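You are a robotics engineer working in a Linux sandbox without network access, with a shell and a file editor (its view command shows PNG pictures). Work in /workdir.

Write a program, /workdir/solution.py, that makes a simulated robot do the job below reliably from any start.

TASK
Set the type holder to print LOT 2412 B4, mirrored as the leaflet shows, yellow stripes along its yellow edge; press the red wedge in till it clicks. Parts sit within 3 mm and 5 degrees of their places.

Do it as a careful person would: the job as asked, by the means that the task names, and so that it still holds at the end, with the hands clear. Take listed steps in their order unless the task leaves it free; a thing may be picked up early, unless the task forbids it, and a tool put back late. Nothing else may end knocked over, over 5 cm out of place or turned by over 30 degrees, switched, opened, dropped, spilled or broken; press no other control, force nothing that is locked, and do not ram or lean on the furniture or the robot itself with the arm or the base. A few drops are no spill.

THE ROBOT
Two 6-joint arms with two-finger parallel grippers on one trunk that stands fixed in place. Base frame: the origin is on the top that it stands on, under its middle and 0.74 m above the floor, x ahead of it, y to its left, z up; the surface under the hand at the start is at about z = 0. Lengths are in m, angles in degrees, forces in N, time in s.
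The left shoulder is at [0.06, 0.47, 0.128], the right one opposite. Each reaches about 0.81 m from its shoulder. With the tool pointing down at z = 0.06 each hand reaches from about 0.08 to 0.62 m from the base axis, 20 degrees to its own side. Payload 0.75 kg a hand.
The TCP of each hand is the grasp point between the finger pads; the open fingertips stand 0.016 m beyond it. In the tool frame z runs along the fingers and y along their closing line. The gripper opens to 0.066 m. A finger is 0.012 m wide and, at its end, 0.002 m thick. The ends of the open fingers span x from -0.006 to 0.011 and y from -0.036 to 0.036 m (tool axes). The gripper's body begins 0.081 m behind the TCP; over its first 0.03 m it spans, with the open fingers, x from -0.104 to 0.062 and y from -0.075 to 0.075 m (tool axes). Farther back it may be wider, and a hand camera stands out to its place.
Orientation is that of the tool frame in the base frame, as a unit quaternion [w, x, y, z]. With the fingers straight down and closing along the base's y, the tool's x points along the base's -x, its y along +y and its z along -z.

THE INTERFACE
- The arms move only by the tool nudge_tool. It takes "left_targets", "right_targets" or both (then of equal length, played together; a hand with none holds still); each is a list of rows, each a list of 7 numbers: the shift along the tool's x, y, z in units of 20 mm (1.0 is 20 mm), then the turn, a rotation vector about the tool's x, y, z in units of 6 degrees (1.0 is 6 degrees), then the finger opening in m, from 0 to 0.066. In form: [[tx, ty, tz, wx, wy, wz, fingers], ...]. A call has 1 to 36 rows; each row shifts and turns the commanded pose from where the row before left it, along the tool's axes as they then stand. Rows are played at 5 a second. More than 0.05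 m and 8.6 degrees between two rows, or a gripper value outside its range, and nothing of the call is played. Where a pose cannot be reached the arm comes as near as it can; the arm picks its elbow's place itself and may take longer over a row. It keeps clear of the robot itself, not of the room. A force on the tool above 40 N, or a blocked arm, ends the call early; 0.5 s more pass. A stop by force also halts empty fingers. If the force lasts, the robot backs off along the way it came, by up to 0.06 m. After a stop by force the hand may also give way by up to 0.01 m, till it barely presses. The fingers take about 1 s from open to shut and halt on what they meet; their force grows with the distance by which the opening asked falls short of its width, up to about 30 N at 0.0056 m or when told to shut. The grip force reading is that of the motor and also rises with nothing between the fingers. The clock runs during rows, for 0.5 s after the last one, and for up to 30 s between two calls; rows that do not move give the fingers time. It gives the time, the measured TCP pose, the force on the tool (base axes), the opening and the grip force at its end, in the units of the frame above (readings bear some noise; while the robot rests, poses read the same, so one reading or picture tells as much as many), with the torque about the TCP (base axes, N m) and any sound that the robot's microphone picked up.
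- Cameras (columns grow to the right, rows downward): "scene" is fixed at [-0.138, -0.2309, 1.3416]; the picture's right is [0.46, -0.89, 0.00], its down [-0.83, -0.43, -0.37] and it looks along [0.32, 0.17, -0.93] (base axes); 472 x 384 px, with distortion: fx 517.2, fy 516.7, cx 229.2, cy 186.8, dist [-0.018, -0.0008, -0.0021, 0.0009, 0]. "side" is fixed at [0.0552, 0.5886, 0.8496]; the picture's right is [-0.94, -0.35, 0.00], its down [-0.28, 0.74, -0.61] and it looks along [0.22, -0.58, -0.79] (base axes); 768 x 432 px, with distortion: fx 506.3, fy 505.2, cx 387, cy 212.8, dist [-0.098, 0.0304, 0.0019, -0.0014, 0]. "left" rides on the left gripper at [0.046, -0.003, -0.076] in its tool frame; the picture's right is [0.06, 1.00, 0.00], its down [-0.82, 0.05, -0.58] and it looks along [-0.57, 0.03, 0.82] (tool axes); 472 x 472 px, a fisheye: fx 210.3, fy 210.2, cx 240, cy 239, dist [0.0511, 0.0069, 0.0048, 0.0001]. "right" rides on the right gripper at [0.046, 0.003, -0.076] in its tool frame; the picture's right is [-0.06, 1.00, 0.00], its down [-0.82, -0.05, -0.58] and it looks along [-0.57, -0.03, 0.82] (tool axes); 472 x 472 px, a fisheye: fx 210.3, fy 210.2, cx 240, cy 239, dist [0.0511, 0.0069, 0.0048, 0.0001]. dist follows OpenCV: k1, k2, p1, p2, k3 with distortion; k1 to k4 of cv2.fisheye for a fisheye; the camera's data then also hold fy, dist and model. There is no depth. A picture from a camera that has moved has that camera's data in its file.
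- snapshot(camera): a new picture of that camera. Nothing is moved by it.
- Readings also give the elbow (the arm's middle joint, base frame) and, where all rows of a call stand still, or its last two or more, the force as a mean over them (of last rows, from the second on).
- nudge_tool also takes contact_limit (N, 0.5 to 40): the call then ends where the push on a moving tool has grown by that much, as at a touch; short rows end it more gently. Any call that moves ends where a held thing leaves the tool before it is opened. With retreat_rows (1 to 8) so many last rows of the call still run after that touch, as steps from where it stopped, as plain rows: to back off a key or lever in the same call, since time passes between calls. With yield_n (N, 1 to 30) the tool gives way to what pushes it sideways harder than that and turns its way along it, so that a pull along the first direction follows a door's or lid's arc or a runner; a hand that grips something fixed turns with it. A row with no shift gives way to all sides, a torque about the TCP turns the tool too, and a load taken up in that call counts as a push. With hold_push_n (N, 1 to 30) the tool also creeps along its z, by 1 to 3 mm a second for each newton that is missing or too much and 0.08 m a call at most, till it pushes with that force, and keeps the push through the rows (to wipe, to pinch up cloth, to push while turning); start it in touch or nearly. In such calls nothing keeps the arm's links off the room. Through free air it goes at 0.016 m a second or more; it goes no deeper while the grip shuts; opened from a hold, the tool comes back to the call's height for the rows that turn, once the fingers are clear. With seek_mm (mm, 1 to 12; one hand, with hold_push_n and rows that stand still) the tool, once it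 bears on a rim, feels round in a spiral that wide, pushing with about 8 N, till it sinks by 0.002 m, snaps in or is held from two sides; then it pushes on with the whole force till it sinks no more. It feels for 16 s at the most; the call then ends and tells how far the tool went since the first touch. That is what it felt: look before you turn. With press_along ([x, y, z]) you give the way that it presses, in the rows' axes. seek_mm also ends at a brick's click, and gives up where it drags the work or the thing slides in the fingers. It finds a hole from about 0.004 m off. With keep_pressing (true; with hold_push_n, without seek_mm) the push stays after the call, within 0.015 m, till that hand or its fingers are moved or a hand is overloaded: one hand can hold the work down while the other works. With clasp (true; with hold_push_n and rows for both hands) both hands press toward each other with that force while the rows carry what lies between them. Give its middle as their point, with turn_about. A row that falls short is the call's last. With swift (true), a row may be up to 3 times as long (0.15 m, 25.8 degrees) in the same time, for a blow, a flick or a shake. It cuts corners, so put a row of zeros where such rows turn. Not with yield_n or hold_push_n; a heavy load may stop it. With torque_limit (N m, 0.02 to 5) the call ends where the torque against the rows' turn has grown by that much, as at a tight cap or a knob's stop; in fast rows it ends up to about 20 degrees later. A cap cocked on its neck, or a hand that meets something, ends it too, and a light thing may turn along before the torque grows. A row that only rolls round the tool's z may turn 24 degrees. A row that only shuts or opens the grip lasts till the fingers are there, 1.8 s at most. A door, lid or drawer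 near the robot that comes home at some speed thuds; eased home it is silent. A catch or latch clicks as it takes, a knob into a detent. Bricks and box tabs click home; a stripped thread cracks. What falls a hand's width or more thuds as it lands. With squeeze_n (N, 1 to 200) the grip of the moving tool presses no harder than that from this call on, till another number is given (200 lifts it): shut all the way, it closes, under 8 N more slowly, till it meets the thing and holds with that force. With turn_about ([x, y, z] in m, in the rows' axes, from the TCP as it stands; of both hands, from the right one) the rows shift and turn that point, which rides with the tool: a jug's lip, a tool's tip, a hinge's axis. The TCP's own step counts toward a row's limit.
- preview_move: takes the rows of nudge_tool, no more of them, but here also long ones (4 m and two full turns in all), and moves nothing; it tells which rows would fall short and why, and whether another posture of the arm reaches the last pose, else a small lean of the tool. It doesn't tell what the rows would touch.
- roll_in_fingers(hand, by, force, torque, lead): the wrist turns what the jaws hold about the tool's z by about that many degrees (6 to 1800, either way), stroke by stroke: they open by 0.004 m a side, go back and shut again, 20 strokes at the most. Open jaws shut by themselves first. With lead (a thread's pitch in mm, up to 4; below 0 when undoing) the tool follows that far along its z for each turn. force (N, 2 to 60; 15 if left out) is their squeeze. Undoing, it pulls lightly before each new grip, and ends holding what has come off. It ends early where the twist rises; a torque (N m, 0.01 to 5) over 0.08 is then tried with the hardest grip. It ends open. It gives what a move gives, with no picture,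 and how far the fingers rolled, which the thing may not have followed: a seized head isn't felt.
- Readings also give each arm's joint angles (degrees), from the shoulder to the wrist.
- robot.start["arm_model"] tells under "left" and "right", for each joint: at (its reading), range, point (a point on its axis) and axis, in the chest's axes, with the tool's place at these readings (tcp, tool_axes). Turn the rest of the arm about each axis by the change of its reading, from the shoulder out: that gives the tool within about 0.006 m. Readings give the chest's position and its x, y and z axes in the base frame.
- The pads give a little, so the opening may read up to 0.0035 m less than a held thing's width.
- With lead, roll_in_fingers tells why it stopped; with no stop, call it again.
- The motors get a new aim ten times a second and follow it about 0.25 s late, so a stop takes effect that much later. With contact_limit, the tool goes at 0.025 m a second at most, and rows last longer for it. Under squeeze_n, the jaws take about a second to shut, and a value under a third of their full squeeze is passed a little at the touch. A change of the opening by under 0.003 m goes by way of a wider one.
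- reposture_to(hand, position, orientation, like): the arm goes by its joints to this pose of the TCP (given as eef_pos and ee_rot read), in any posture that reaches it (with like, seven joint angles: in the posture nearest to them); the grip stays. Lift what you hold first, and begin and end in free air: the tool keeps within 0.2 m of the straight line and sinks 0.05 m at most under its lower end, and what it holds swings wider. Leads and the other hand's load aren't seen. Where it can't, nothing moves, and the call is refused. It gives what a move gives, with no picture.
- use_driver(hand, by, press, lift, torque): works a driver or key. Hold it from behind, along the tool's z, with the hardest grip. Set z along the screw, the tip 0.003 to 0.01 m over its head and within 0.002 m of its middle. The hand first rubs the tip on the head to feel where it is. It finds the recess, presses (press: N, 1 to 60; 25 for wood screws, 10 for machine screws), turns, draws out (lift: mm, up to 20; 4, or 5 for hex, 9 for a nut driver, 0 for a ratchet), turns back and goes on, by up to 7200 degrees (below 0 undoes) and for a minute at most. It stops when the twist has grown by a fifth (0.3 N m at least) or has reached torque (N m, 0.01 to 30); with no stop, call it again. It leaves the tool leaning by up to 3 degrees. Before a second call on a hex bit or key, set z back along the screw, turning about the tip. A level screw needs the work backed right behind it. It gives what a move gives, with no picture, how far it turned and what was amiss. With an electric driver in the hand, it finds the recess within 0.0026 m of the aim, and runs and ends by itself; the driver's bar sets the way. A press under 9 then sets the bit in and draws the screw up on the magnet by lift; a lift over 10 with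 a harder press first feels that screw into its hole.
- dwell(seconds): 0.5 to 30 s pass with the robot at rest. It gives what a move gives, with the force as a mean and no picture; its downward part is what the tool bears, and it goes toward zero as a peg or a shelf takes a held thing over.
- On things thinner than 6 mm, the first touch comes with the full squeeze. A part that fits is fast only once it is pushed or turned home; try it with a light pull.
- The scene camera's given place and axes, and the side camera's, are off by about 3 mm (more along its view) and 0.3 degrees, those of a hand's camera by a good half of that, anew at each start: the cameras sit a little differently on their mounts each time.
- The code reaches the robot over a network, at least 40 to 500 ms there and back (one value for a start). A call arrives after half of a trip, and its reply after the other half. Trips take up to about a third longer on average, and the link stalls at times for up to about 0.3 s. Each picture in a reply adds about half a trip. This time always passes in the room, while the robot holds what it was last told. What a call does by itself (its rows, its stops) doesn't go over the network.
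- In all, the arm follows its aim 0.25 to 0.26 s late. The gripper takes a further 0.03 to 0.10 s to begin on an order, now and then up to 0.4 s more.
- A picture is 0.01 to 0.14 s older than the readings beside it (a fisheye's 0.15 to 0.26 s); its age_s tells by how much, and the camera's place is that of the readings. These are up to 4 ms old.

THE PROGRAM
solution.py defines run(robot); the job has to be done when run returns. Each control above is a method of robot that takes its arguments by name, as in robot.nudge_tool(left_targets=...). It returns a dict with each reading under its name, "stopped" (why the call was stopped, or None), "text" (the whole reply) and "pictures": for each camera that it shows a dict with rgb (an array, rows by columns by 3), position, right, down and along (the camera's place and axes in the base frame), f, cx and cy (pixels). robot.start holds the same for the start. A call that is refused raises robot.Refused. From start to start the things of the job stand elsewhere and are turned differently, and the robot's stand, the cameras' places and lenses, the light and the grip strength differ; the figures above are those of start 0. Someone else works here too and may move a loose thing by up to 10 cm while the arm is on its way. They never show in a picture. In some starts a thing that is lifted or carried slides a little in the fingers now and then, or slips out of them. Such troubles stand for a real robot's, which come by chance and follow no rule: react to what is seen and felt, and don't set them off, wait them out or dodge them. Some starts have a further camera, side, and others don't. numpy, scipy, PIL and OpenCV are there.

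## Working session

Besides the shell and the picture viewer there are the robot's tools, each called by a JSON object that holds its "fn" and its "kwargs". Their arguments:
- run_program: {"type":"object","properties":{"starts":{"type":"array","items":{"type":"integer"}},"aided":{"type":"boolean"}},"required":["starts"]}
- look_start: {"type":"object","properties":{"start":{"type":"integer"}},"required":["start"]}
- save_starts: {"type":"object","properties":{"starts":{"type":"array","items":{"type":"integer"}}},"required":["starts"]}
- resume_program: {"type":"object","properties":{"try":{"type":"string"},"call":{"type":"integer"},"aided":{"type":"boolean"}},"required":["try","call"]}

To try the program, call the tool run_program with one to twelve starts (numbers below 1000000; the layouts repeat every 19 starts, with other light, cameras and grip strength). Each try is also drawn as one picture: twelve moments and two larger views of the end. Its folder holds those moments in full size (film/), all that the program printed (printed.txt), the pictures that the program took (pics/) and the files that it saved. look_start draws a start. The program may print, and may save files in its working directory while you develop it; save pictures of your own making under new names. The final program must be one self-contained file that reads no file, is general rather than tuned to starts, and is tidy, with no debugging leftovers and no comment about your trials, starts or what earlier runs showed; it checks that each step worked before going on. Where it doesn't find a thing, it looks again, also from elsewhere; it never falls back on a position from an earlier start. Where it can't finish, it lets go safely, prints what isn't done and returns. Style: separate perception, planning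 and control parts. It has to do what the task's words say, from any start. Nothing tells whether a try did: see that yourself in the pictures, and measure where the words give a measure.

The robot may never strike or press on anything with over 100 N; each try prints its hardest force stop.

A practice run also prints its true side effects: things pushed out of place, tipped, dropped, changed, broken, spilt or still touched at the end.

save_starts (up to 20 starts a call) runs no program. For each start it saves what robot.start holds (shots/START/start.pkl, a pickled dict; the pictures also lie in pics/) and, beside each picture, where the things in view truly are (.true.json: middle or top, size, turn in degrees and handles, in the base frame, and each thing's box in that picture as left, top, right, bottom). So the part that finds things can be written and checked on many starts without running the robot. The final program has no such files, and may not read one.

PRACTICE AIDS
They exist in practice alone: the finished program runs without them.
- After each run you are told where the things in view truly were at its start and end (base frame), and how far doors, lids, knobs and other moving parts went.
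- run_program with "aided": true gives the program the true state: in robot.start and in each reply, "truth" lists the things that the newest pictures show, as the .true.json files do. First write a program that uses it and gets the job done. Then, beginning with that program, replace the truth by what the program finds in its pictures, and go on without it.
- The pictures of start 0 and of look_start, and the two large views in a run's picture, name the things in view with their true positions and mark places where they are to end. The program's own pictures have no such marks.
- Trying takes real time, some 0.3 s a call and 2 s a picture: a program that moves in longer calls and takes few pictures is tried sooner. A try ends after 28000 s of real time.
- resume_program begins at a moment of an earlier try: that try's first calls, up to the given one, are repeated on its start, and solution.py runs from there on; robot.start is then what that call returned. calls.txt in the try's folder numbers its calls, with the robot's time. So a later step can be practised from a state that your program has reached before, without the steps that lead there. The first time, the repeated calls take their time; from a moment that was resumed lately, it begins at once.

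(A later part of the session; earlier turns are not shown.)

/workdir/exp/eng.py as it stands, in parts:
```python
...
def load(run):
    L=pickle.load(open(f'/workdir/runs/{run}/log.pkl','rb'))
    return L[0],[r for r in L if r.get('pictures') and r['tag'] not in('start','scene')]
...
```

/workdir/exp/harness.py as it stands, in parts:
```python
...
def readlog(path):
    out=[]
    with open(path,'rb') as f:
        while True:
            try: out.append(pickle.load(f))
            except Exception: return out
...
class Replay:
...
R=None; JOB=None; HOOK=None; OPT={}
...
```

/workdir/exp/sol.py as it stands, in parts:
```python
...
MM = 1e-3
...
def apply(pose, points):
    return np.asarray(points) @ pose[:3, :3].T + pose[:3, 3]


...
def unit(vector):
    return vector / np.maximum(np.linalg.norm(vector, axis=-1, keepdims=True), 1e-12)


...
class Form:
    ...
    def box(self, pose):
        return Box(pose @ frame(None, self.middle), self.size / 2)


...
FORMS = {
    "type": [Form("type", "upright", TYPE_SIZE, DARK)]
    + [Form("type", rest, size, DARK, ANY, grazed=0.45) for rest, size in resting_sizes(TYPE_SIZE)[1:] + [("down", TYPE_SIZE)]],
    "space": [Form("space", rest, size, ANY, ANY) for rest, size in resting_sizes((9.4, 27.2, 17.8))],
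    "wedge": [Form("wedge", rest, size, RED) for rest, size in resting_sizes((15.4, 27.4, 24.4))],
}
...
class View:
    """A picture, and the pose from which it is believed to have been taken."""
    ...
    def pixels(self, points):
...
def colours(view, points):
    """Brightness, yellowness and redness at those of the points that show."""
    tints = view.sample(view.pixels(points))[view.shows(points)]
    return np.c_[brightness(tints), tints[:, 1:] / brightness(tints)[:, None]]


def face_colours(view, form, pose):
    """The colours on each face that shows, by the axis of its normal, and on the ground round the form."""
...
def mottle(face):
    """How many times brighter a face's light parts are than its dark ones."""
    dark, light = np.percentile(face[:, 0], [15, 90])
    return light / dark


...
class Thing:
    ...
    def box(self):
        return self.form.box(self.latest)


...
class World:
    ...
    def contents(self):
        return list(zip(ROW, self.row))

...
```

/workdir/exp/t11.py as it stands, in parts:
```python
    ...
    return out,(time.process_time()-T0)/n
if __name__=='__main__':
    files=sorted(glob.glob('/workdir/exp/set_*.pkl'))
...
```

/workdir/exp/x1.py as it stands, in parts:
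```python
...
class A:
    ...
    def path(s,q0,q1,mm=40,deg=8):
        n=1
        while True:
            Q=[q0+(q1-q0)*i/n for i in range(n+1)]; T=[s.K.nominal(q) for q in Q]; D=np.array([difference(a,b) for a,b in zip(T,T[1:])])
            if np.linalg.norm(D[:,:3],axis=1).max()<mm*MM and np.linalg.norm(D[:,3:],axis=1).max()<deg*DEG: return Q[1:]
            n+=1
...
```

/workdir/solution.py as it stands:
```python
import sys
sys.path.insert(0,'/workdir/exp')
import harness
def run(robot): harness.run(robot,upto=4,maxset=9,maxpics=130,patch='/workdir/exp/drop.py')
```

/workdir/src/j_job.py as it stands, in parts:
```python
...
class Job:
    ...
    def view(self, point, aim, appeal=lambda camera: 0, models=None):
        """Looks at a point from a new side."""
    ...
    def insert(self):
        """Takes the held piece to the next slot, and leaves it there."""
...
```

```bash
cd /workdir; cat exp/harness.py exp/lk.py exp/sm.py exp/ed.py exp/drop.py exp/rp.py; ls exp runs | head -120
```

```text
import pickle,time,sys,traceback,shutil,os,copy
import numpy as np
import sol as S
from sol import MM,DEG
np.set_printoptions(precision=1,suppress=True,linewidth=220,formatter={'float':'{:.1f}'.format,'int':str})
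NAMES={'letter l':'L','letter o':'O','letter t':'T','letter b':'B','figure one':'1','figure two':'2','figure four':'4','figure three':'3','figure five':'5','figure seven':'7','figure eight':'8','brass':'space','lock':'wedge'}
def label(t):
    for k,v in NAMES.items():
        if t['name'].startswith(k+' '): return v
def tpose(t):
    T=S.flat_frame(*t['centre'][:2],t['foot_top_z'][0],t['yaw']*DEG)
    return T@S.frame(None,(0,-0.037,0)) if 'holder' in t['name'] else T
def readlog(path):
    out=[]
    with open(path,'rb') as f:
        while True:
            try: out.append(pickle.load(f))
            except Exception: return out
class Stop(BaseException): pass
class Logger:
    def __init__(s,robot,start=None,n=0,write=True):
        s.robot=robot; s.start=start or robot.start; s.Refused=robot.Refused; s.n=n; s.t=0; s.truth=[]; s.f=open('log.pkl','wb') if write else None; s.put('start',{},s.start); s.t0=time.time(); s.pics=0
    def put(s,*e):
        if s.f: pickle.dump(e,s.f); s.f.flush()
    def call(s,name,kw):
        if name=='preview_move' and isinstance(s.robot,Replay) and s.robot.log[s.robot.i+1][0]!=name: return dict(text='')
        r=getattr(s.robot,name)(**kw); s.n+=1; s.put(name,kw,r); s.t=r.get('t',s.t)
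        if name=='snapshot': s.truth=r.get('truth',[]); s.pics+=1; s.picture=r['pictures'][kw['camera']]
        elif name=='nudge_tool':
            extra=[l for l in r['text'].split('\n') if l and not l.startswith(('t:','left_','right_','chest')) and 'joints allow' not in l]
            if extra or r['stopped']: say('TEXT',r['stopped'],extra)
        return r
    def nudge_tool(s,**kw): return s.call('nudge_tool',kw)
    def snapshot(s,**kw): return s.call('snapshot',kw)
    def preview_move(s,**kw): return s.call('preview_move',kw)
    def dwell(s,**kw): return s.call('dwell',kw)
class Replay:
    class Refused(Exception): pass
    def __init__(s,log): s.log=log; s.start=log[0][2]; s.i=0
    def __getattr__(s,name):
        def f(**kw):
            s.i+=1
            if s.i>=len(s.log): raise Stop('log ends')
            if s.log[s.i][0]!=name or list(kw)!=list(s.log[s.i][1]): raise Stop(f'diverged at {s.i}')
            return s.log[s.i][2]
        return f
R=None; JOB=None; HOOK=None; OPT={}
OUT=sys.stdout
def say(*a): print(f'[{R.n} {R.t:.0f}s]',*a,flush=True,file=OUT)
def echo(*a):
    say('PRINT',*a)
    if OUT is not sys.stdout: print(f'[{R.n}]',*a)
    if a[0]=='Trying again:':
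        OPT['maxset']=OPT.get('maxset',99)-1
        if OPT['maxset']<=0: raise Stop('maxset')
S.print=echo
def name(t): return f"{t.label}{'' if t.form.rest=='upright' else ':'+t.form.rest}"
def where(T): return np.r_[T[:3,3]/MM,S.heading(T[:3,0])/DEG]
FORMS=[f for k in S.FORMS.values() for f in k]+[S.HOLDER]
class P(pickle.Pickler):
    def persistent_id(s,o):
        if isinstance(o,S.Form): return FORMS.index(o)
        if isinstance(o,Logger): return 'robot'
        if isinstance(o,np.ndarray) and o.size>100000 and o.ndim==3: return 'big'
class U(pickle.Unpickler):
    def persistent_load(s,i): return R if i=='robot' else None if i=='big' else FORMS[i]
def wrap(cls,method,before=None,after=None):
    if not hasattr(cls,method): return
    old=getattr(cls,method)
    def new(self,*a,**k):
        if before: before(self,*a,**k)
        r=old(self,*a,**k)
        if after: after(self,r,*a,**k)
        return r
    new.__name__=method; setattr(cls,method,new)
def listing(w): return ' '.join(f'{name(t)}({t.latest[0,3]/MM:.0f},{t.latest[1,3]/MM:.0f},{t.latest[2,3]/MM:.0f})' for t in w.pieces)
def looked(job,view,*a,**k):
    w=job.world; arm=job.active; seen=[t for t in w.pieces if t.view is view]; H=w.holder
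    msg=f"look#{R.pics} {sys._getframe(2).f_code.co_name[:6]} {arm.hand[0]} {(arm.pose[:3,3]/MM).round().astype(int)} d={view.doubt[0]/MM:.1f}/{view.doubt[1]/DEG:.2f} "+','.join(name(t) for t in seen)
    if H is not None and H.view is view: msg+=f' H{where(H.latest)}'
    elif H is not None and H.misses: msg+=' H-missed'
    if job.load:
        P_=arm.pose@job.seat; msg+=f' load{"" if job.load.visible else " UNSEEN"} seat{job.seat[:3,3]/MM} p{np.arctan2(job.seat[0,2],-job.seat[2,2])/DEG:.0f}'
        if H is not None and H.view is view: msg+=f' inH{where(S.inverse(H.latest)@P_)}'
        th=[t for t in R.truth if 'holder' in t['name']]; tp=[t for t in R.truth if label(t)==job.load.thing.label and np.linalg.norm(np.array(t['centre'])-P_[:3,3])<.05]
        if th and tp and H is not None and H.view is view:
            t=min(tp,key=lambda t:np.linalg.norm(np.array(t['centre'])-P_[:3,3]-.011*S.Z)); f=job.load.thing.form
            e=(S.apply(S.inverse(H.latest)@P_,f.middle+(.8*MM if f.kind=='type' else .2*MM)*S.Z)-S.apply(S.inverse(tpose(th[0])),t['centre']))/MM; tilt=np.arccos(P_[2,2])/DEG
            msg+=f" err{e} tilt {tilt:.0f}/{t['tilt']}"+(' SLIDE' if np.abs(e).max()>3.2 or abs(tilt-t['tilt'])>5 else '')
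    say(msg)
    if HOOK: HOOK(job,view)
    if R.pics>=OPT.get('maxpics',260): raise Stop('maxpics')
def advancing(job):
    if R.f:
        S.Job=OLD
        with open(f'ck{R.n}.pkl','wb') as f: P(f).dump(job)
    say('== advance',len(job.world.row),np.array(job.world.row)/MM-S.SLOTS[:len(job.world.row)]/MM,f'real {time.time()-R.t0:.0f}s cpu {time.process_time():.0f}s')
    if len(job.world.row)>=OPT.get('upto',99): raise Stop('upto')
def picking(job,t):
    z=t.grip.tool[:3,2]; say(f"pick {name(t.thing)} {where(t.thing.latest)} {job.arms[t.model].hand} lean {np.arccos(-z[2])/DEG:.0f} swing {t.grip.swing/DEG:.0f} open {t.grip.opening/MM:.0f} cost {t.cost:.1f}",'-> slot' if t.slotted else f'-> {where(t.goal)} tilt {np.arccos(t.goal[2,2])/DEG:.0f}')
def glided(job,r,pose,*a,**k):
    if OPT.get('glides',True):
        arm=job.active; say('   glide',sys._getframe(2).f_code.co_name,f'z={pose[2,3]/MM:.1f} err(tool)',S.difference(pose,arm.pose)/np.repeat([MM,DEG],3),'F',arm.force,f'w {arm.width/MM:.1f}')
wrap(S.Job,'look',None,looked); wrap(S.Job,'advance',advancing); wrap(S.Job,'pick',picking); wrap(S.Job,'glide',None,glided)
wrap(S.Job,'survey',None,lambda job,r:say('surveyed',listing(job.world),'missing',job.world.missing(),'trays',[np.r_[where(t.pose)[[0,1,3]],2*t.half[:2]/MM] for t in job.world.trays],'leaflet',where(job.world.leaflet),job.world.leaflet_score,[m.errors/np.r_[[DEG]*6,[MM]*3,[DEG]*3,[MM]*3,[DEG]*3] for m in job.arms]))
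wrap(S.World,'forget',lambda w,t:say('forget',name(t),where(t.latest)))
wrap(S.World,'read_row',None,lambda w,r,v:say('   row',''.join('?' if x is None else '+' if x else 'X' for x in r),(np.array(w.row)-S.SLOTS[:len(w.row)])/MM) if r else None)
wrap(S.Arm,'set_fingers',None,lambda a,r,*k:say(f'   fingers {k[0]/MM:.0f} -> {a.width/MM:.1f}'))
wrap(S.Arm,'bear',None,lambda a,r,*k:say('   bear',k[0],'F',a.force,a.pose[:3,3]/MM))
wrap(S.World,'stray',None,lambda w,r,v:r and say('   stray',np.array(r)/MM))
wrap(S.Job,'take_out',lambda j,*a:say('take_out',np.array(a)/MM),lambda j,r,*a:say('took',r))
OLD=S.Job
def upgrade(job):
    job.surveyed=True
    if not hasattr(job,'sounds'):
        job.sounds=[]; job.astray=[]; job.__dict__.pop('locked',None)
        for a in job.arms.values(): a.sounds=job.sounds; a.stopped=None
        job.planner.permits={m:a.permits for m,a in job.arms.items()}
wrap(S.Arm,'permits',None,lambda a,r,st:say('   permits',r,a.model.pose(st[-1])[:3,3]/MM) if OPT.get('permits') else None)
S.Arm.new=S.Arm.permits
def run(robot,resume=None,write=True,patch=None,**opt):
    global R,JOB,OUT
    if write: OUT=open('trace.txt','w')
    OPT.update(opt)
    if write: shutil.copy(S.__file__,'sol.py')
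    if patch: exec(open(patch).read(),globals())
    if resume:
        R=Logger(robot,n=resume[1],write=write); JOB=U(open(f'/workdir/runs/{resume[0]}/ck{resume[1]}.pkl','rb')).load(); upgrade(JOB); S.Job=lambda r:JOB
    else:
        R=Logger(robot,write=write)
        def make(r):
            global JOB
            JOB=OLD(r); return JOB
        S.Job=make
    try: S.run(R)
    except Stop as e: echo('STOP',e)
    except Exception: traceback.print_exc(file=sys.stdout)
    echo(f'end real {time.time()-R.t0:.0f}s cpu {time.process_time():.0f}s pics {R.pics}')
# lk.py RUN:look ... : raw snapshots side by side (no replay needed)
import sys,pickle,cv2,numpy as np
sys.path.insert(0,'/workdir/exp')
def readlog(path):
    with open(path,'rb') as f:
        while True:
            try: yield pickle.load(f)
            except Exception: return
T=[];cache={}
for a in sys.argv[1:]:
    r,i=a.split(':')
    if r not in cache: cache={r:[e[2]['pictures'][e[1]['camera']]['rgb'] for e in readlog(f'/workdir/runs/{r}/log.pkl') if e[0]=='snapshot']}
    k=1.25 if len(sys.argv)>5 else 1.6
    im=cv2.resize(cache[r][int(i)-1][0:400,:,::-1],None,fx=k,fy=k,interpolation=cv2.INTER_CUBIC); cv2.putText(im,a,(3,20),0,.6,(0,255,0),2); T.append(im)
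n=3 if len(T)>4 else 2
while len(T)%n: T.append(T[0]*0)
cv2.imwrite('/workdir/v/a.png',np.vstack([np.hstack(T[i:i+n]) for i in range(0,len(T),n)]))
# one-paragraph summary of traces
import sys,re,glob
for pat in sys.argv[1:]:
  for run in sorted(glob.glob(f'/workdir/runs/{pat}*')):
    out=[]; looks=0; errs=[]; fmax=0
    for l in open(run+'/trace.txt'):
        m=re.match(r'\[(\d+) (\d+)s\] (.*)',l.rstrip())
        if not m: continue
        n,t,b=m.groups()
        if b.startswith('look#'):
            looks+=1; k=b.split()[0][5:]
            if 'SLIDE' in b: out.append(f'SLIDE#{k}'+re.search(r'err(\[.*?\]) tilt (\S+)',b).expand(r'\1\2'))
            if 'H-missed' in b: out.append(f'Hmiss#{k}')
            if 'UNSEEN' in b: out.append(f'unseen#{k}')
            e=re.search(r' err\[(.*?)\]',b)
            if e: errs.append([float(x) for x in e.group(1).split()])
        elif b.startswith('surveyed'): out.append(f'survey {looks}'+re.search(r'missing (\[.*?\])',b).group(1)); looks=0
        elif b.startswith('pick'):
            w=b.split(); out.append(f"({looks}) {n}:{w[1]}{'L' if 'left' in b else 'R'}{re.search(r'lean (\d+)',b).group(1)}"+('' if 'slot' in b else '>put')); looks=0
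        elif b.startswith(('take_out','took','DROP','FELL')): out.append(f'{n}:{b}')
        elif b.lstrip().startswith('stray'): out.append('stray'+b.strip()[6:])
        elif b.startswith('PRINT'): out.append(f'<{n} {b[6:]}>')
        elif b.startswith('TEXT'): out.append(f'<{n} {b[:70]}>') if 'snap' not in b else out.append('snap')
        elif b.lstrip().startswith('row') and 'X' in b.split()[1]: out.append('row:'+b.split()[1])
        f=re.search(r' F \[(.*?)\]',b)
        if f: fmax=max(fmax,sum(float(x)**2 for x in f.group(1).split())**.5)
    import numpy as np
    print(run.split('/')[-1],' '.join(out),f'Fmax {fmax:.0f}',*([np.percentile(errs,[5,50,95],0).T.round(1).tolist()] if errs else []),'\n')
def sub(path, old, new, count=1):
    path='/workdir/src/'+path; s=open(path).read()
    assert s.count(old)>=1, (path, old[:60], 'missing')
    assert s.count(old)==count, (path, old[:60], s.count(old))
    open(path,'w').write(s.replace(old,new))
def between(path, first, last, new):
    """replace from `first` up to (not including) `last`"""
    path='/workdir/src/'+path; s=open(path).read()
    assert s.count(first)==1,(path,first,s.count(first))
    i=s.index(first); j=len(s) if last is None else s.index(last,i+len(first))
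    open(path,'w').write(s[:i]+new+s[j:])
# dev patch: lets pieces fall near their slots, once each
DROPS=dict.fromkeys(OPT.get('drops',(1,2,3)),True); RNG=None
_las=S.Job.look_at_slot
def las(job,*a,**k):
    global RNG
    n=len(job.world.row); arm=job.active
    if RNG is None: RNG=np.random.default_rng(int(abs(R.start['right_eef_pos'][0])*1e4)+OPT.get('seed',0))
    if DROPS.pop(n,False):
        d=np.array([RNG.uniform(-45,15),RNG.normal(0,OPT.get('dy',14)),0])*MM; lab=job.load.thing.label
        try: job.glide(S.moved(arm.pose,job.world.holder.latest[:3,:3]@d-S.Z*RNG.uniform(0,.02)),.01)
        except S.Setback: pass
        say('DROP',lab,d[:2]/MM); arm.set_fingers(.034); arm.set_fingers(0); r=R.dwell(seconds=.5)
        hs=[h for h in r['truth'] if 'holder' in h['name']]
        if hs:
            say('FELL',[(label(t),(S.apply(S.inverse(tpose(hs[0])),t['centre'])*1e3).round().astype(int).tolist(),t['tilt']) for t in r['truth'] if label(t)==lab and np.linalg.norm(np.array(t['centre'])-arm.pose[:3,3])<.15])
        job.follow([(arm.joints,.01)])
    return _las(job,*a,**k)
S.Job.look_at_slot=las
"""replay RUN with the run's own sol.py; dumps every look as (picture, pose, mount, width, load, holder, row, truth) -> exp/looks_RUN.pkl"""
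import sys,os,pickle,copy
run=sys.argv[1]; sys.path.insert(0,'/workdir/exp'); sys.path.insert(0,f'/workdir/runs/{run}')
import harness as Hn
S=Hn.S; out=[]; before={}
def pre(job): before['seen']=job.load and job.load.seen.copy()
Hn.wrap(S.Job,'look',pre)
def hook(job,view):
    w=job.world; arm=job.active
    out.append(dict(n=Hn.R.pics,pic=Hn.R.picture,pose=view.pose,doubt=view.doubt,mount=arm.model.camera_mount(),width=arm.width,hand=arm.hand,truth=Hn.R.truth,
        load=job.load and (job.load.thing.label,job.load.thing.form.kind,job.load.thing.form.rest,before['seen'],job.load.seen.copy(),job.load.visible),
        holder=w.holder and w.holder.latest,hseen=w.holder is not None and w.holder.view is view,row=list(w.row),leaflet=w.leaflet,
        pieces=[(t.label,t.form.kind,t.form.rest,t.latest,t.view is view) for t in w.pieces]))
Hn.HOOK=hook; Hn.OUT=open('/dev/null','w')
Hn.run(Hn.Replay(Hn.readlog(f'/workdir/runs/{run}/log.pkl')),write=False)
pickle.dump(out,open(f'/workdir/exp/looks_{run}.pkl','wb')); print(len(out),'looks')
exp:
__pycache__
an1.py
an2.py
arm.py
ba.py
ba2.py
ba_005_start0.pkl
base.py
camtruth.py
chk.pkl
chk.py
ck.py
crops.py
d005.pkl
dev.py
drop.py
dry.py
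e20.py
e21.py
e22.py
ed.py
eng.py
err0.pkl
errmodel.py
fit0.py
glyph_means.pkl
glyphs.py
h0.py
harness.py
hv.py
j1.py
j2.py
j3.py
j4.py
j5.py
j6.py
joints.pkl
kin.py
lay.py
leaflets.pkl
lk.py
loads.pkl
looks_010_start0.pkl
looks_010_start3.pkl
looks_011_start0.pkl
looks_011_start1.pkl
looks_011_start3.pkl
looks_011_start5.pkl
looks_014_start20.pkl
looks_014_start21.pkl
looks_014_start26.pkl
looks_014_start27.pkl
looks_014_start32.pkl
looks_014_start33.pkl
looks_014_start36.pkl
looks_014_start37.pkl
lst.py
mkglyph.py
mkload.py
mkset.py
ov.py
ov2.py
plot.py
pp.py
probe.py
q1.py
rectify.py
rel.py
rp.py
set_009_start10.pkl
set_009_start13.pkl
set_009_start3.pkl
set_009_start5.pkl
sm.py
smoke.py
sol.py
sv.py
t1.py
t10.py
t11.py
t12.py
t13.py
t14.py
t15.py
t16.py
t17.py
t18.py
t19.py
t2.py
t20.py
t21.py
t22.py
t23.py
t24.py
t25.py
t3.py
t4.py
t5.py
t6.py
t7.py
t8.py
t9.py
tplan.py
tplan2.py
tr.py
tt.py
x1.py
x2.py

runs:
002_start5
003_start0
004_start0
005_start0
006_start0
007_start0
008_start0
009_start10
009_start13
```

```bash
cd /workdir; ls runs | tr '\n' ' '; du -sh runs; df -h /workdir | tail -1; cat exp/t20.py | head -40; cat exp/chk.py | head -40; grep -n "look#8[5-9]\|look#9[0-9]\|pick" runs/020_start65/trace.txt | tail -30 | cut -c1-200
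```

```text
002_start5 003_start0 004_start0 005_start0 006_start0 007_start0 008_start0 009_start10 009_start13 009_start3 009_start5 010_start0 010_start3 011_start0 011_start1 011_start3 011_start5 013_start13 014_start20 014_start21 014_start26 014_start27 014_start32 014_start33 014_start36 014_start37 015_start37 016_start37 017_start38 017_start41 017_start42 017_start43 017_start44 017_start47 017_start48 017_start49 017_start50 017_start52 017_start53 017_start54 018_start58 018_start63 019_start63 020_start42 020_start53 020_start59 020_start60 020_start61 020_start63 020_start65 020_start66 5.5G	runs
/dev/vda        252G  8.4G   73G  11% /
import sys,pickle; sys.path.insert(0,'/workdir/exp')
from sol import *
np.set_printoptions(suppress=True,precision=1)
D=pickle.load(open('/workdir/exp/chk.pkl','rb')); E=[]; n=0; miss=[]
for d in D:
    v=View(d['picture'],d['pose']); v.fingers=d['fingers']
    bad=len(d['inside'])!=len(d['row']) or any(a[2]>10 for a in d['inside'])
    if not d['row']: continue
    s=find_stray(v,d['holder'],d['row']); n+=1
    if s: print('BAD' if bad else 'false',d['name'],np.array(s)/MM,d['row'][-1][1]/MM,d['inside'][-2:])
    s=find_stray(v,d['holder'],d['row'][:-1])
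    if bad: continue
    if s: E.append((s[0]/MM-min(a[1][0] for a in d['inside']),s[1]/MM,d['row'][-1][0]=='space'))
    else: miss.append(d['name']+d['row'][-1][0])
E=np.array(E); print(n,miss)
for k in 0,1: print(np.percentile(E[E[:,2]==k,:2],[0,5,50,95,100],0).T)
# collects (view, holder pose, row, truth strays) of the looks at each checkpoint -> exp/chk.pkl
import sys,glob,pickle,re; sys.path.insert(0,'/workdir/exp')
import numpy as np, harness as H
S=H.S
def it(path):
    with open(path,'rb') as f:
        while True:
            try: yield pickle.load(f)
            except Exception: return
out=[]
for pat in sys.argv[1:]:
  for run in sorted(glob.glob(f'/workdir/runs/{pat}*')):
    cks={int(re.search(r'ck(\d+)',f).group(1)):f for f in glob.glob(run+'/ck*.pkl')}
    last=None
    for i,e in enumerate(it(run+'/log.pkl')):
        if e[0]=='snapshot': last=(e[2]['pictures'][e[1]['camera']],e[2].get('truth',[]),i)
        if i in cks and last and last[2]==i:
            job=H.U(open(cks[i],'rb')).load(); w=job.world; v=w.views[-1]
            if w.holder is not None and w.holder.view is v:
                hs=[h for h in last[1] if 'holder' in h['name']]
                inside=[(H.label(t),(S.apply(S.inverse(H.tpose(hs[0])),t['centre'])*1e3).round(),t['tilt']) for t in last[1] if H.label(t)] if hs else []
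                inside=[a for a in inside if abs(a[1][0])<103 and abs(a[1][1])<26]
                out.append(dict(name=f'{run.split("/")[-1]}:{i}',picture=last[0],pose=v.pose,fingers=v.fingers,holder=w.holder.latest,row=w.contents(),inside=inside))
pickle.dump(out,open('/workdir/exp/chk.pkl','wb')); print(len(out))
407:[648 931s]    glide pick z=30.6 err(tool) [1.7 0.1 2.0 -0.1 0.3 -0.0] F [2.1 -3.1 -0.4] w 41.8
408:[649 932s]    glide pick z=24.6 err(tool) [-3.1 0.4 -2.9 -0.2 -0.5 0.2] F [0.2 -1.2 1.2] w 41.8
413:[651 935s] pick None:down [380.9 2.4 0.5 90.3] left lean 45 swing 0 open 42 cost 4.6 -> [390.0 0.0 7.7 0.0] tilt 79
416:[655 942s]    glide pick z=37.6 err(tool) [0.2 -0.1 -0.5 -0.0 0.0 0.1] F [0.1 0.3 0.5] w 41.8
417:[656 943s]    glide pick z=29.6 err(tool) [2.2 -0.6 0.8 0.1 0.5 -0.1] F [-0.7 0.6 1.3] w 41.8
418:[657 944s]    glide pick z=23.6 err(tool) [-1.8 0.4 -0.0 -0.3 -0.4 -0.1] F [0.0 -0.7 0.2] w 41.8
435:[673 975s] pick None:side [377.9 1.0 1.7 179.8] left lean 34 swing 0 open 42 cost 3.4 -> [380.0 -7.7 10.0 -90.0] tilt 79
438:[677 988s]    glide pick z=32.0 err(tool) [-0.6 0.3 0.2 -0.2 -0.2 -0.0] F [-1.8 3.1 0.5] w 41.8
439:[678 989s]    glide pick z=24.0 err(tool) [0.4 -1.1 -0.6 0.4 0.1 0.0] F [0.3 -0.3 2.3] w 41.8
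440:[679 990s]    glide pick z=18.0 err(tool) [0.1 0.8 -0.2 -0.3 0.1 0.1] F [0.8 -1.2 1.1] w 41.8
454:[691 1011s] pick None:down [380.9 3.5 1.1 90.3] left lean 45 swing 0 open 42 cost 4.6 -> [390.0 0.0 7.7 0.0] tilt 79
457:[695 1019s]    glide pick z=37.5 err(tool) [-0.6 -0.7 -1.0 0.2 0.0 0.5] F [0.9 -0.6 1.7] w 41.8
458:[696 1020s]    glide pick z=29.5 err(tool) [2.0 -1.1 1.1 0.1 0.1 -0.3] F [-0.6 0.8 1.0] w 41.8
459:[697 1021s]    glide pick z=23.5 err(tool) [-1.6 0.3 0.1 0.1 -0.1 -0.1] F [-1.5 3.2 0.6] w 41.8
476:[751 1046s] pick None:side [378.9 -0.5 2.0 -0.7] right lean 0 swing 0 open 35 cost 6.2 -> [380.0 -20.0 0.0 90.0] tilt 0
479:[756 1070s]    glide pick z=33.3 err(tool) [-0.3 -1.0 5.0 0.4 -0.5 0.0] F [-0.1 1.9 1.3] w 34.9
480:[757 1072s]    glide pick z=25.3 err(tool) [-0.8 0.5 2.2 -0.0 -0.3 -0.0] F [4.2 5.5 -0.2] w 34.9
481:[758 1073s]    glide pick z=19.3 err(tool) [0.3 0.7 -1.3 -0.2 0.0 0.1] F [3.8 5.7 0.0] w 34.9
483:[760 1076s]    glide pick z=24.4 err(tool) [-0.5 0.3 2.6 -0.1 0.0 0.2] F [0.3 1.9 -0.9] w 34.9
484:[761 1077s]    glide pick z=18.4 err(tool) [1.2 0.2 -4.0 -0.1 0.4 0.2] F [-0.9 -2.1 0.8] w 34.9
486:[763 1079s]    glide pick z=24.2 err(tool) [0.2 -1.0 1.7 0.3 -0.0 0.0] F [0.6 1.9 -0.8] w 34.9
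487:[764 1081s]    glide pick z=18.2 err(tool) [-0.9 0.2 -1.1 -0.3 -0.3 -0.2] F [0.1 -1.2 0.0] w 34.9
501:[776 1101s] pick None:side [379.3 -20.3 0.9 89.8] left lean 34 swing 0 open 42 cost 3.7 -> [380.0 -7.7 10.0 -90.0] tilt 79
504:[781 1116s]    glide pick z=31.8 err(tool) [-0.3 0.5 0.3 0.1 0.3 0.0] F [1.5 -0.8 1.7] w 41.8
505:[782 1118s]    glide pick z=23.8 err(tool) [-0.3 -2.0 -0.2 0.1 0.3 -0.2] F [-2.5 2.3 0.2] w 41.8
506:[783 1119s]    glide pick z=17.8 err(tool) [-0.5 -1.6 -0.5 0.2 -0.3 -0.1] F [0.6 -0.1 1.7] w 41.8
522:[797 1144s] pick T [380.1 2.1 0.2 -90.3] right lean 12 swing 0 open 42 cost 1.0 -> slot
525:[802 1158s]    glide pick z=41.8 err(tool) [-1.6 1.0 0.6 0.3 -0.0 -0.3] F [0.3 1.5 2.0] w 41.8
526:[803 1159s]    glide pick z=33.8 err(tool) [0.2 0.6 -0.2 0.3 0.0 -0.2] F [1.7 0.8 1.8] w 41.8
527:[804 1161s]    glide pick z=27.8 err(tool) [0.2 0.2 0.9 -0.4 -0.2 -0.1] F [0.5 1.4 1.3] w 41.8
```

```bash
cd /workdir; python3 - <<'E'
import json,glob
for s in (5,7,13,14):
    f=sorted(glob.glob(f'shots/{s}/pics/*scene*.true.json'))[0]
    d=json.load(open(f))
    d=d if isinstance(d,list) else d.get('things',d)
    for t in d:
        if t.get('tilt',0)>20 and 'leaflet' not in t['name']: print(s,t)
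E
cat build.py
```

```text
5 {'name': 'letter t type', 'centre': [0.201, 0.315, 0.008], 'size': [0.016, 0.028, 0.022], 'yaw': 38.0, 'tilt': 90, 'foot_top_z': [0.0, 0.016], 'box': [104, 219, 117, 231]}
7 {'name': 'figure two type', 'centre': [0.399, -0.273, 0.008], 'size': [0.016, 0.028, 0.022], 'yaw': -7.0, 'tilt': 90, 'foot_top_z': [0.0, 0.016], 'box': [212, 62, 219, 71]}
13 {'name': 'letter l type', 'centre': [0.445, -0.231, 0.008], 'size': [0.016, 0.028, 0.022], 'yaw': -174.0, 'tilt': 90, 'foot_top_z': [0.0, 0.016], 'box': [264, 100, 275, 104]}
14 {'name': 'letter o type', 'centre': [0.418, 0.162, 0.008], 'size': [0.016, 0.028, 0.022], 'yaw': -155.0, 'tilt': 90, 'foot_top_z': [0.0, 0.016], 'box': [172, 71, 184, 79]}
"""dev: build.py final | dev [options as python statements]"""
import glob,sys
src=''.join(open(f).read() for f in sorted(glob.glob('/workdir/src/[a-z]_*.py')))
open('/workdir/exp/sol.py','w').write(src)
if sys.argv[1]=='final': open('/workdir/solution.py','w').write(src)
elif sys.argv[1]=='dev': open('/workdir/solution.py','w').write(f"import sys\nsys.path.insert(0,'/workdir/exp')\nimport harness\ndef run(robot): harness.run(robot,{','.join(sys.argv[2:])})\n")
print(len(src.split('\n')),'lines')
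```

```bash
cd /workdir; grep -l "None:side" runs/*/trace.txt | tr '\n' ' '; grep -c "None:side" runs/017*/trace.txt runs/020*/trace.txt; head -c 300 solution.py; cat runs/020_start65/calls.txt | head -3
```

```text
runs/011_start5/trace.txt runs/013_start13/trace.txt runs/014_start20/trace.txt runs/014_start26/trace.txt runs/014_start32/trace.txt runs/014_start33/trace.txt runs/014_start37/trace.txt runs/017_start43/trace.txt runs/017_start52/trace.txt runs/020_start59/trace.txt runs/020_start61/trace.txt runs/020_start63/trace.txt runs/020_start65/trace.txt runs/017_start38/trace.txt:0
runs/017_start41/trace.txt:0
runs/017_start42/trace.txt:0
runs/017_start43/trace.txt:9
runs/017_start44/trace.txt:0
runs/017_start47/trace.txt:0
runs/017_start48/trace.txt:0
runs/017_start49/trace.txt:0
runs/017_start50/trace.txt:0
runs/017_start52/trace.txt:19
runs/017_start53/trace.txt:0
runs/017_start54/trace.txt:0
runs/020_start42/trace.txt:0
runs/020_start53/trace.txt:0
runs/020_start59/trace.txt:28
runs/020_start60/trace.txt:0
runs/020_start61/trace.txt:7
runs/020_start63/trace.txt:15
runs/020_start65/trace.txt:51
runs/020_start66/trace.txt:0
import sys
sys.path.insert(0,'/workdir/exp')
import harness
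def run(robot): harness.run(robot,upto=4,maxset=9,maxpics=130,patch='/workdir/exp/drop.py')
1 7.1 s nudge_tool
2 9.7 s nudge_tool
3 9.8 s snapshot
```

```bash
cd /workdir; cat > exp/rp2.py <<'E'
"""replay RUN; dumps looks that show a lying type -> exp/lying_RUN.pkl"""
import sys,os,pickle,copy
run=sys.argv[1]; sys.path.insert(0,'/workdir/exp'); sys.path.insert(0,f'/workdir/runs/{run}')
import harness as Hn
S=Hn.S; out=[]
def hook(job,view):
    w=job.world; arm=job.active
    lying=[(t.form.rest,t.latest,t.faced) for t in w.pieces if t.view is view and t.form.kind=='type' and t.form.rest!='upright']
    if lying or run.startswith('020'): out.append(dict(n=Hn.R.pics,pic=Hn.R.picture,pose=view.pose,doubt=view.doubt,fingers=view.fingers,load=view.load,truth=Hn.R.truth,lying=lying,holder=w.holder and w.holder.latest,row=w.contents(),
       pieces=[(t.label,t.form.kind,t.form.rest,t.latest,t.view is view) for t in w.pieces]))
    if out and out[-1]['load'] is not None and not isinstance(out[-1]['load'],tuple): out[-1]['load']=(view.load.pose,view.load.half)
Hn.HOOK=hook; Hn.OUT=open('/dev/null','w')
opt=dict(upto=4,maxset=9,maxpics=130,patch='/workdir/exp/drop.py') if run.startswith('020') else dict(upto=int(sys.argv[2]) if len(sys.argv)>2 else 99)
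Hn.run(Hn.Replay(Hn.readlog(f'/workdir/runs/{run}/log.pkl')),write=False,**opt)
pickle.dump(out,open(f'/workdir/exp/lying_{run}.pkl','wb')); print(run,len(out),'looks')
E
export OMP_NUM_THREADS=1 OPENBLAS_NUM_THREADS=1
time (printf '%s\n' 020_start65 020_start59 020_start63 020_start61 020_start42 017_start43 017_start52 014_start26 014_start32 014_start33 | timeout 560 xargs -P2 -n1 python3 exp/rp2.py 2>&1 | grep -v "Trying\|Setting" | cut -c1-200)
```

```text
[663] STOP upto
[663] end real 207s cpu 202s pics 123
020_start59 123 looks
[805] STOP maxpics
[805] end real 231s cpu 224s pics 130
020_start65 130 looks
[452] STOP upto
[452] end real 168s cpu 154s pics 102
020_start63 102 looks
[590] STOP upto
[590] end real 203s cpu 187s pics 103
020_start61 103 looks
[347] Stopped: no 'T' is to be found
[349] Not done: 'T' is not set, 'space' is not set, '2' is not set, '4' is not set, '1' is not set, '2' is not set, 'space' is not set, 'B' is not set, '4' is not set, 'wedge' is not set, the wedge ha
[349] end real 171s cpu 158s pics 115
020_start42 115 looks
real	9m20.031s
user	15m25.523s
sys	0m2.474s
```

```bash
cd /workdir; ls -la exp/lying_*; pgrep -af rp2 | head; export OMP_NUM_THREADS=1 OPENBLAS_NUM_THREADS=1
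for r in 017_start43 017_start52 014_start26 014_start32 014_start33; do grep -n "side" runs/$r/trace.txt | tail -1 | cut -c1-100; grep -n "== advance" runs/$r/trace.txt | cut -c1-40 | tr '\n' ';' | cut -c1-500; echo; done
```

```text
-rw-r--r-- 1 agent agent 77502036 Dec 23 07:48 exp/lying_020_start42.pkl
-rw-r--r-- 1 agent agent 82926822 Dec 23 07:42 exp/lying_020_start59.pkl
-rw-r--r-- 1 agent agent 69436719 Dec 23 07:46 exp/lying_020_start61.pkl
-rw-r--r-- 1 agent agent 68772852 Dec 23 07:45 exp/lying_020_start63.pkl
-rw-r--r-- 1 agent agent 87652958 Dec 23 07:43 exp/lying_020_start65.pkl
87:[104 271s] forget None:side [208.7 312.7 1.3 -153.2]
23:[44 134s] == advance 0 [] real 219s c;49:[68 193s] == advance 1 [-0.5] real 28;77:[92 244s] == advance 2 [-0.0 -0.3] re;97:[114 290s] == advance 2 [-0.0 -0.3] r;125:[137 332s] == advance 3 [-0.5 -0.8 -;153:[160 382s] == advance 4 [-0.5 -0.8 -;181:[184 432s] == advance 5 [-0.5 -0.8 -;209:[207 479s] == advance 6 [-0.0 -0.3 -;239:[233 534s] == advance 7 [0.0 -0.5 0.;267:[257 582s] == advance 8 [0.0 0.0 0.0;295:[281 632s] == advance 9 [0.0 0.0 0.0;323:[304 677s] == advance 10 [0.0 0.0 0.;352:[329

82:[187 293s] forget None:side [218.7 -59.7 -0.4 1.2]
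24:[46 126s] == advance 0 [] real 233s c;49:[73 176s] == advance 1 [-0.5] real 28;65:[158 233s] == advance 1 [-0.5] real 3;71:[172 257s] == advance 1 [-0.5] real 4;91:[197 309s] == advance 1 [-0.5] real 4;119:[220 347s] == advance 2 [-0.3 -0.3] ;147:[245 399s] == advance 3 [-0.7 -0.2 -;180:[273 456s] == advance 4 [-0.5 -0.5 0;208:[297 503s] == advance 5 [-0.5 -0.5 0;237:[325 543s] == advance 6 [0.0 0.0 0.0;265:[353 591s] == advance 7 [0.0 0.0 0.5;300:[384 644s] == advance 8 [0.0 0.0 0.5;330:[411

310:[301 576s] forget None:side [408.6 -327.2 0.0 -6.3]
28:[54 130s] == advance 0 [] real 242s c;53:[77 181s] == advance 1 [-1.3] real 30;98:[115 242s] == advance 2 [-0.3 -1.3] r;143:[152 302s] == advance 3 [-1.3 -1.1 -;171:[176 348s] == advance 4 [-0.6 -0.6 -;189:[193 376s] == advance 4 [-0.6 -0.6 -;217:[216 412s] == advance 5 [-0.5 -0.5 0;235:[233 442s] == advance 5 [-0.5 -0.5 0;263:[257 490s] == advance 6 [-0.5 -0.5 0;291:[280 527s] == advance 7 [0.0 0.0 0.5;297:[286 545s] == advance 7 [0.0 0.0 0.5;319:[310 591s] == advance 7 [0.0 0.0 0.5;347:[333

83:[112 281s] forget None:side [360.8 0.1 -0.0 89.3]
35:[61 152s] == advance 0 [] real 268s c;41:[66 180s] == advance 0 [] real 290s c;54:[83 214s] == advance 0 [] real 336s c;73:[101 253s] == advance 0 [] real 394s ;92:[121 297s] == advance 0 [] real 458s ;117:[145 336s] == advance 1 [-1.5] real ;145:[168 367s] == advance 2 [-1.0 -1.8] ;173:[191 401s] == advance 3 [-0.6 -0.1 -;201:[214 441s] == advance 4 [-0.5 -0.5 0;229:[238 483s] == advance 5 [-0.5 -0.5 0;257:[261 517s] == advance 6 [0.0 -0.0 -0;288:[287 556s] == advance 7 [0.0 -0.0 -0;316:[311

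84:[111 299s] forget None:side [220.4 -60.6 -0.7 -152.4]
29:[56 158s] == advance 0 [] real 259s c;54:[79 214s] == advance 1 [-1.4] real 32;74:[100 268s] == advance 1 [-1.4] real 3;93:[120 316s] == advance 1 [-1.4] real 4;121:[143 353s] == advance 2 [-1.1 -1.1] ;149:[168 406s] == advance 3 [-0.5 -0.5 0;177:[191 453s] == advance 4 [-0.5 -0.5 0;205:[215 501s] == advance 5 [-0.5 0.0 0.;233:[238 539s] == advance 6 [0.0 0.0 0.0;275:[274 607s] == advance 7 [0.0 0.0 0.5;304:[300 657s] == advance 8 [0.0 0.0 0.5;332:[324 707s] == advance 9 [0.0 0.0 0.0;377:[361
```

```bash
cd /workdir; export OMP_NUM_THREADS=1 OPENBLAS_NUM_THREADS=1
(printf '%s\n' "017_start43 3" "017_start52 2" "014_start26 8" "014_start32 1" "014_start33 2" | xargs -P1 -L1 python3 exp/rp2.py > exp/rp2.out 2>&1 &) 
cat > exp/sf.py <<'E'
"""rectified side faces of lying types"""
import sys,pickle,glob; sys.path.insert(0,'/workdir/exp')
from sol import *
def items(pats):
  for pat in pats:
    for f in sorted(glob.glob(f'/workdir/exp/lying_{pat}*.pkl')):
      for d in pickle.load(open(f,'rb')):
        for rest,pose,faced in d['lying']:
            if rest=='down': continue
            v=View(d['pic'],d['pose']); v.fingers=d['fingers']
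            form=FORMS['type'][1 if rest=='side' else 2]
            slant=unit(v.eye-form.box(pose).pose[:3,3])@pose[:3,0]
            yield f[-11:-4].replace('start','')+':'+str(d['n']),v,form,pose,slant,d
if __name__=='__main__':
  T=[]
  for name,v,form,pose,slant,d in items(sys.argv[1:]):
    if abs(slant)<.3: continue
    s=np.sign(slant)
    ys,zs=np.meshgrid(np.arange(-20,20,.25)*MM,np.arange(22,-6,-.25)*MM)
    pts=apply(pose,np.stack([0*ys+s*11*MM,ys,zs],-1))
    px=v.pixels(pts).astype(np.float32)
    im=cv2.remap(d['pic']['rgb'][...,::-1].copy(),px,None,cv2.INTER_CUBIC)
    im=np.clip(im*1.4,0,255).astype(np.uint8)
    faces,_=face_colours(v,form,pose)
    im=np.vstack([np.zeros((28,160,3),np.uint8),im])
    cv2.putText(im,f'{name} {form.rest[0]} {slant:.2f}',(1,11),0,.4,(0,255,0),1)
    cv2.putText(im,f'd{np.linalg.norm(v.eye-pose[:3,3]):.2f} m{mottle(faces[0]) if 0 in faces else 0:.2f}',(1,24),0,.4,(0,255,255),1)
    T.append(im)
  n=9
  while len(T)%n: T.append(T[0]*0)
  cv2.imwrite('/workdir/v/a.png',np.vstack([np.hstack(T[i:i+n]) for i in range(0,len(T),n)])); print(len(T))
E
python3 build.py none; python3 exp/sf.py 020
```

```text
2283 lines
36
```

View /workdir/v/a.png

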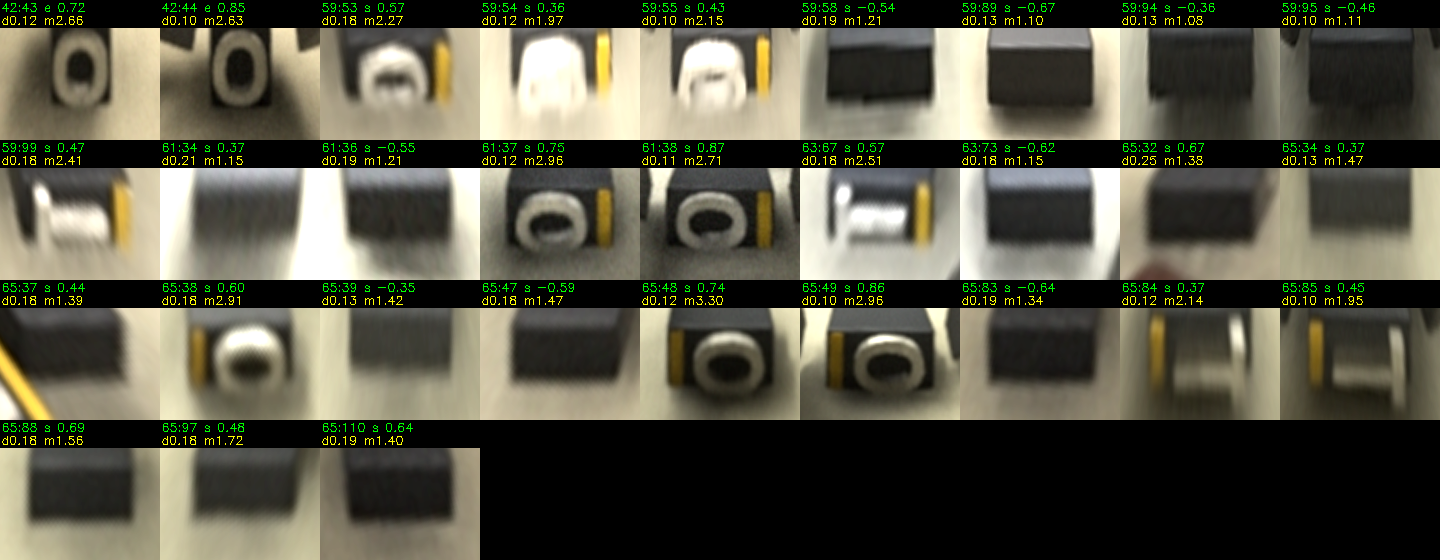

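```bash
cd /workdir; cat exp/rp2.out | grep looks; cat > exp/sf2.py <<'E'
from sf import *
np.set_printoptions(precision=2,suppress=True)
for name,v,form,pose,slant,d in items(sys.argv[1:]):
    if abs(slant)<.25: continue
    g=np.array(list(itertools.product([np.sign(slant)],np.linspace(-.9,.9,13),np.linspace(-.8,.9,9))))*form.size/2+form.middle
    c=colours(v,apply(pose,g)); faces,ground=face_colours(v,form,pose)
    if len(c)<10: continue
    print(name,form.rest,f'{slant:.2f} m{mottle(faces[0]) if 0 in faces else 0:.2f}',len(c),np.percentile(c[:,1],[50,90,95,100]),'ground %.2f'%np.median(ground[:,1]))
E
cd exp; python3 sf2.py 0 | sort -k4
```

```text
59:57 side 0.27 m0.00 117 [0.12 0.35 0.47 0.57] ground 0.15
65:36 side -0.29 m0.00 117 [0.16 0.32 0.39 0.51] ground 0.17
59:94 side -0.36 m1.08 117 [0.08 0.1  0.11 0.12] ground 0.11
59:89 side -0.67 m1.10 117 [0.11 0.14 0.15 0.18] ground 0.15
59:95 side -0.46 m1.11 117 [0.06 0.08 0.08 0.1 ] ground 0.11
63:73 side -0.62 m1.15 117 [0.02 0.05 0.05 0.06] ground 0.06
61:34 side 0.37 m1.15 117 [0.09 0.11 0.11 0.12] ground 0.10
59:58 side -0.54 m1.21 117 [0.08 0.1  0.12 0.14] ground 0.11
61:36 side -0.55 m1.21 117 [0.09 0.12 0.12 0.15] ground 0.10
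65:83 side -0.64 m1.34 117 [0.06 0.13 0.13 0.15] ground 0.17
65:32 side 0.67 m1.38 117 [0.07 0.13 0.14 0.16] ground 0.17
65:37 side 0.44 m1.39 117 [0.1  0.14 0.15 0.58] ground 0.15
65:110 side 0.64 m1.40 117 [0.06 0.14 0.14 0.15] ground 0.17
65:39 side -0.35 m1.42 117 [0.11 0.14 0.15 0.15] ground 0.17
65:47 side -0.59 m1.47 117 [0.08 0.15 0.15 0.16] ground 0.16
65:34 side 0.37 m1.47 117 [0.11 0.14 0.15 0.16] ground 0.17
65:88 side 0.69 m1.56 117 [0.07 0.15 0.15 0.17] ground 0.18
65:97 side 0.48 m1.72 117 [0.11 0.15 0.16 0.17] ground 0.17
65:85 side 0.45 m1.95 117 [0.16 0.56 0.59 0.63] ground 0.18
59:54 side 0.36 m1.97 117 [0.12 0.47 0.56 0.72] ground 0.16
65:84 side 0.37 m2.14 117 [0.17 0.49 0.53 0.61] ground 0.18
59:55 side 0.43 m2.15 117 [0.12 0.52 0.63 0.76] ground 0.15
59:53 side 0.57 m2.27 117 [0.13 0.47 0.57 0.65] ground 0.17
59:99 side 0.47 m2.41 117 [0.12 0.47 0.51 0.62] ground 0.16
63:67 side 0.57 m2.51 117 [0.04 0.47 0.52 0.66] ground 0.07
42:44 end 0.85 m2.63 117 [0.18 0.54 0.73 0.76] ground 0.20
42:43 end 0.72 m2.66 117 [0.19 0.47 0.72 0.76] ground 0.20
61:38 side 0.87 m2.71 117 [0.09 0.55 0.64 0.68] ground 0.11
65:38 side 0.60 m2.91 117 [0.18 0.4  0.49 0.62] ground 0.16
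61:37 side 0.75 m2.96 117 [0.1  0.56 0.61 0.69] ground 0.12
65:49 side 0.86 m2.96 117 [0.15 0.51 0.56 0.65] ground 0.16
65:48 side 0.74 m3.30 117 [0.16 0.49 0.52 0.59] ground 0.17
```

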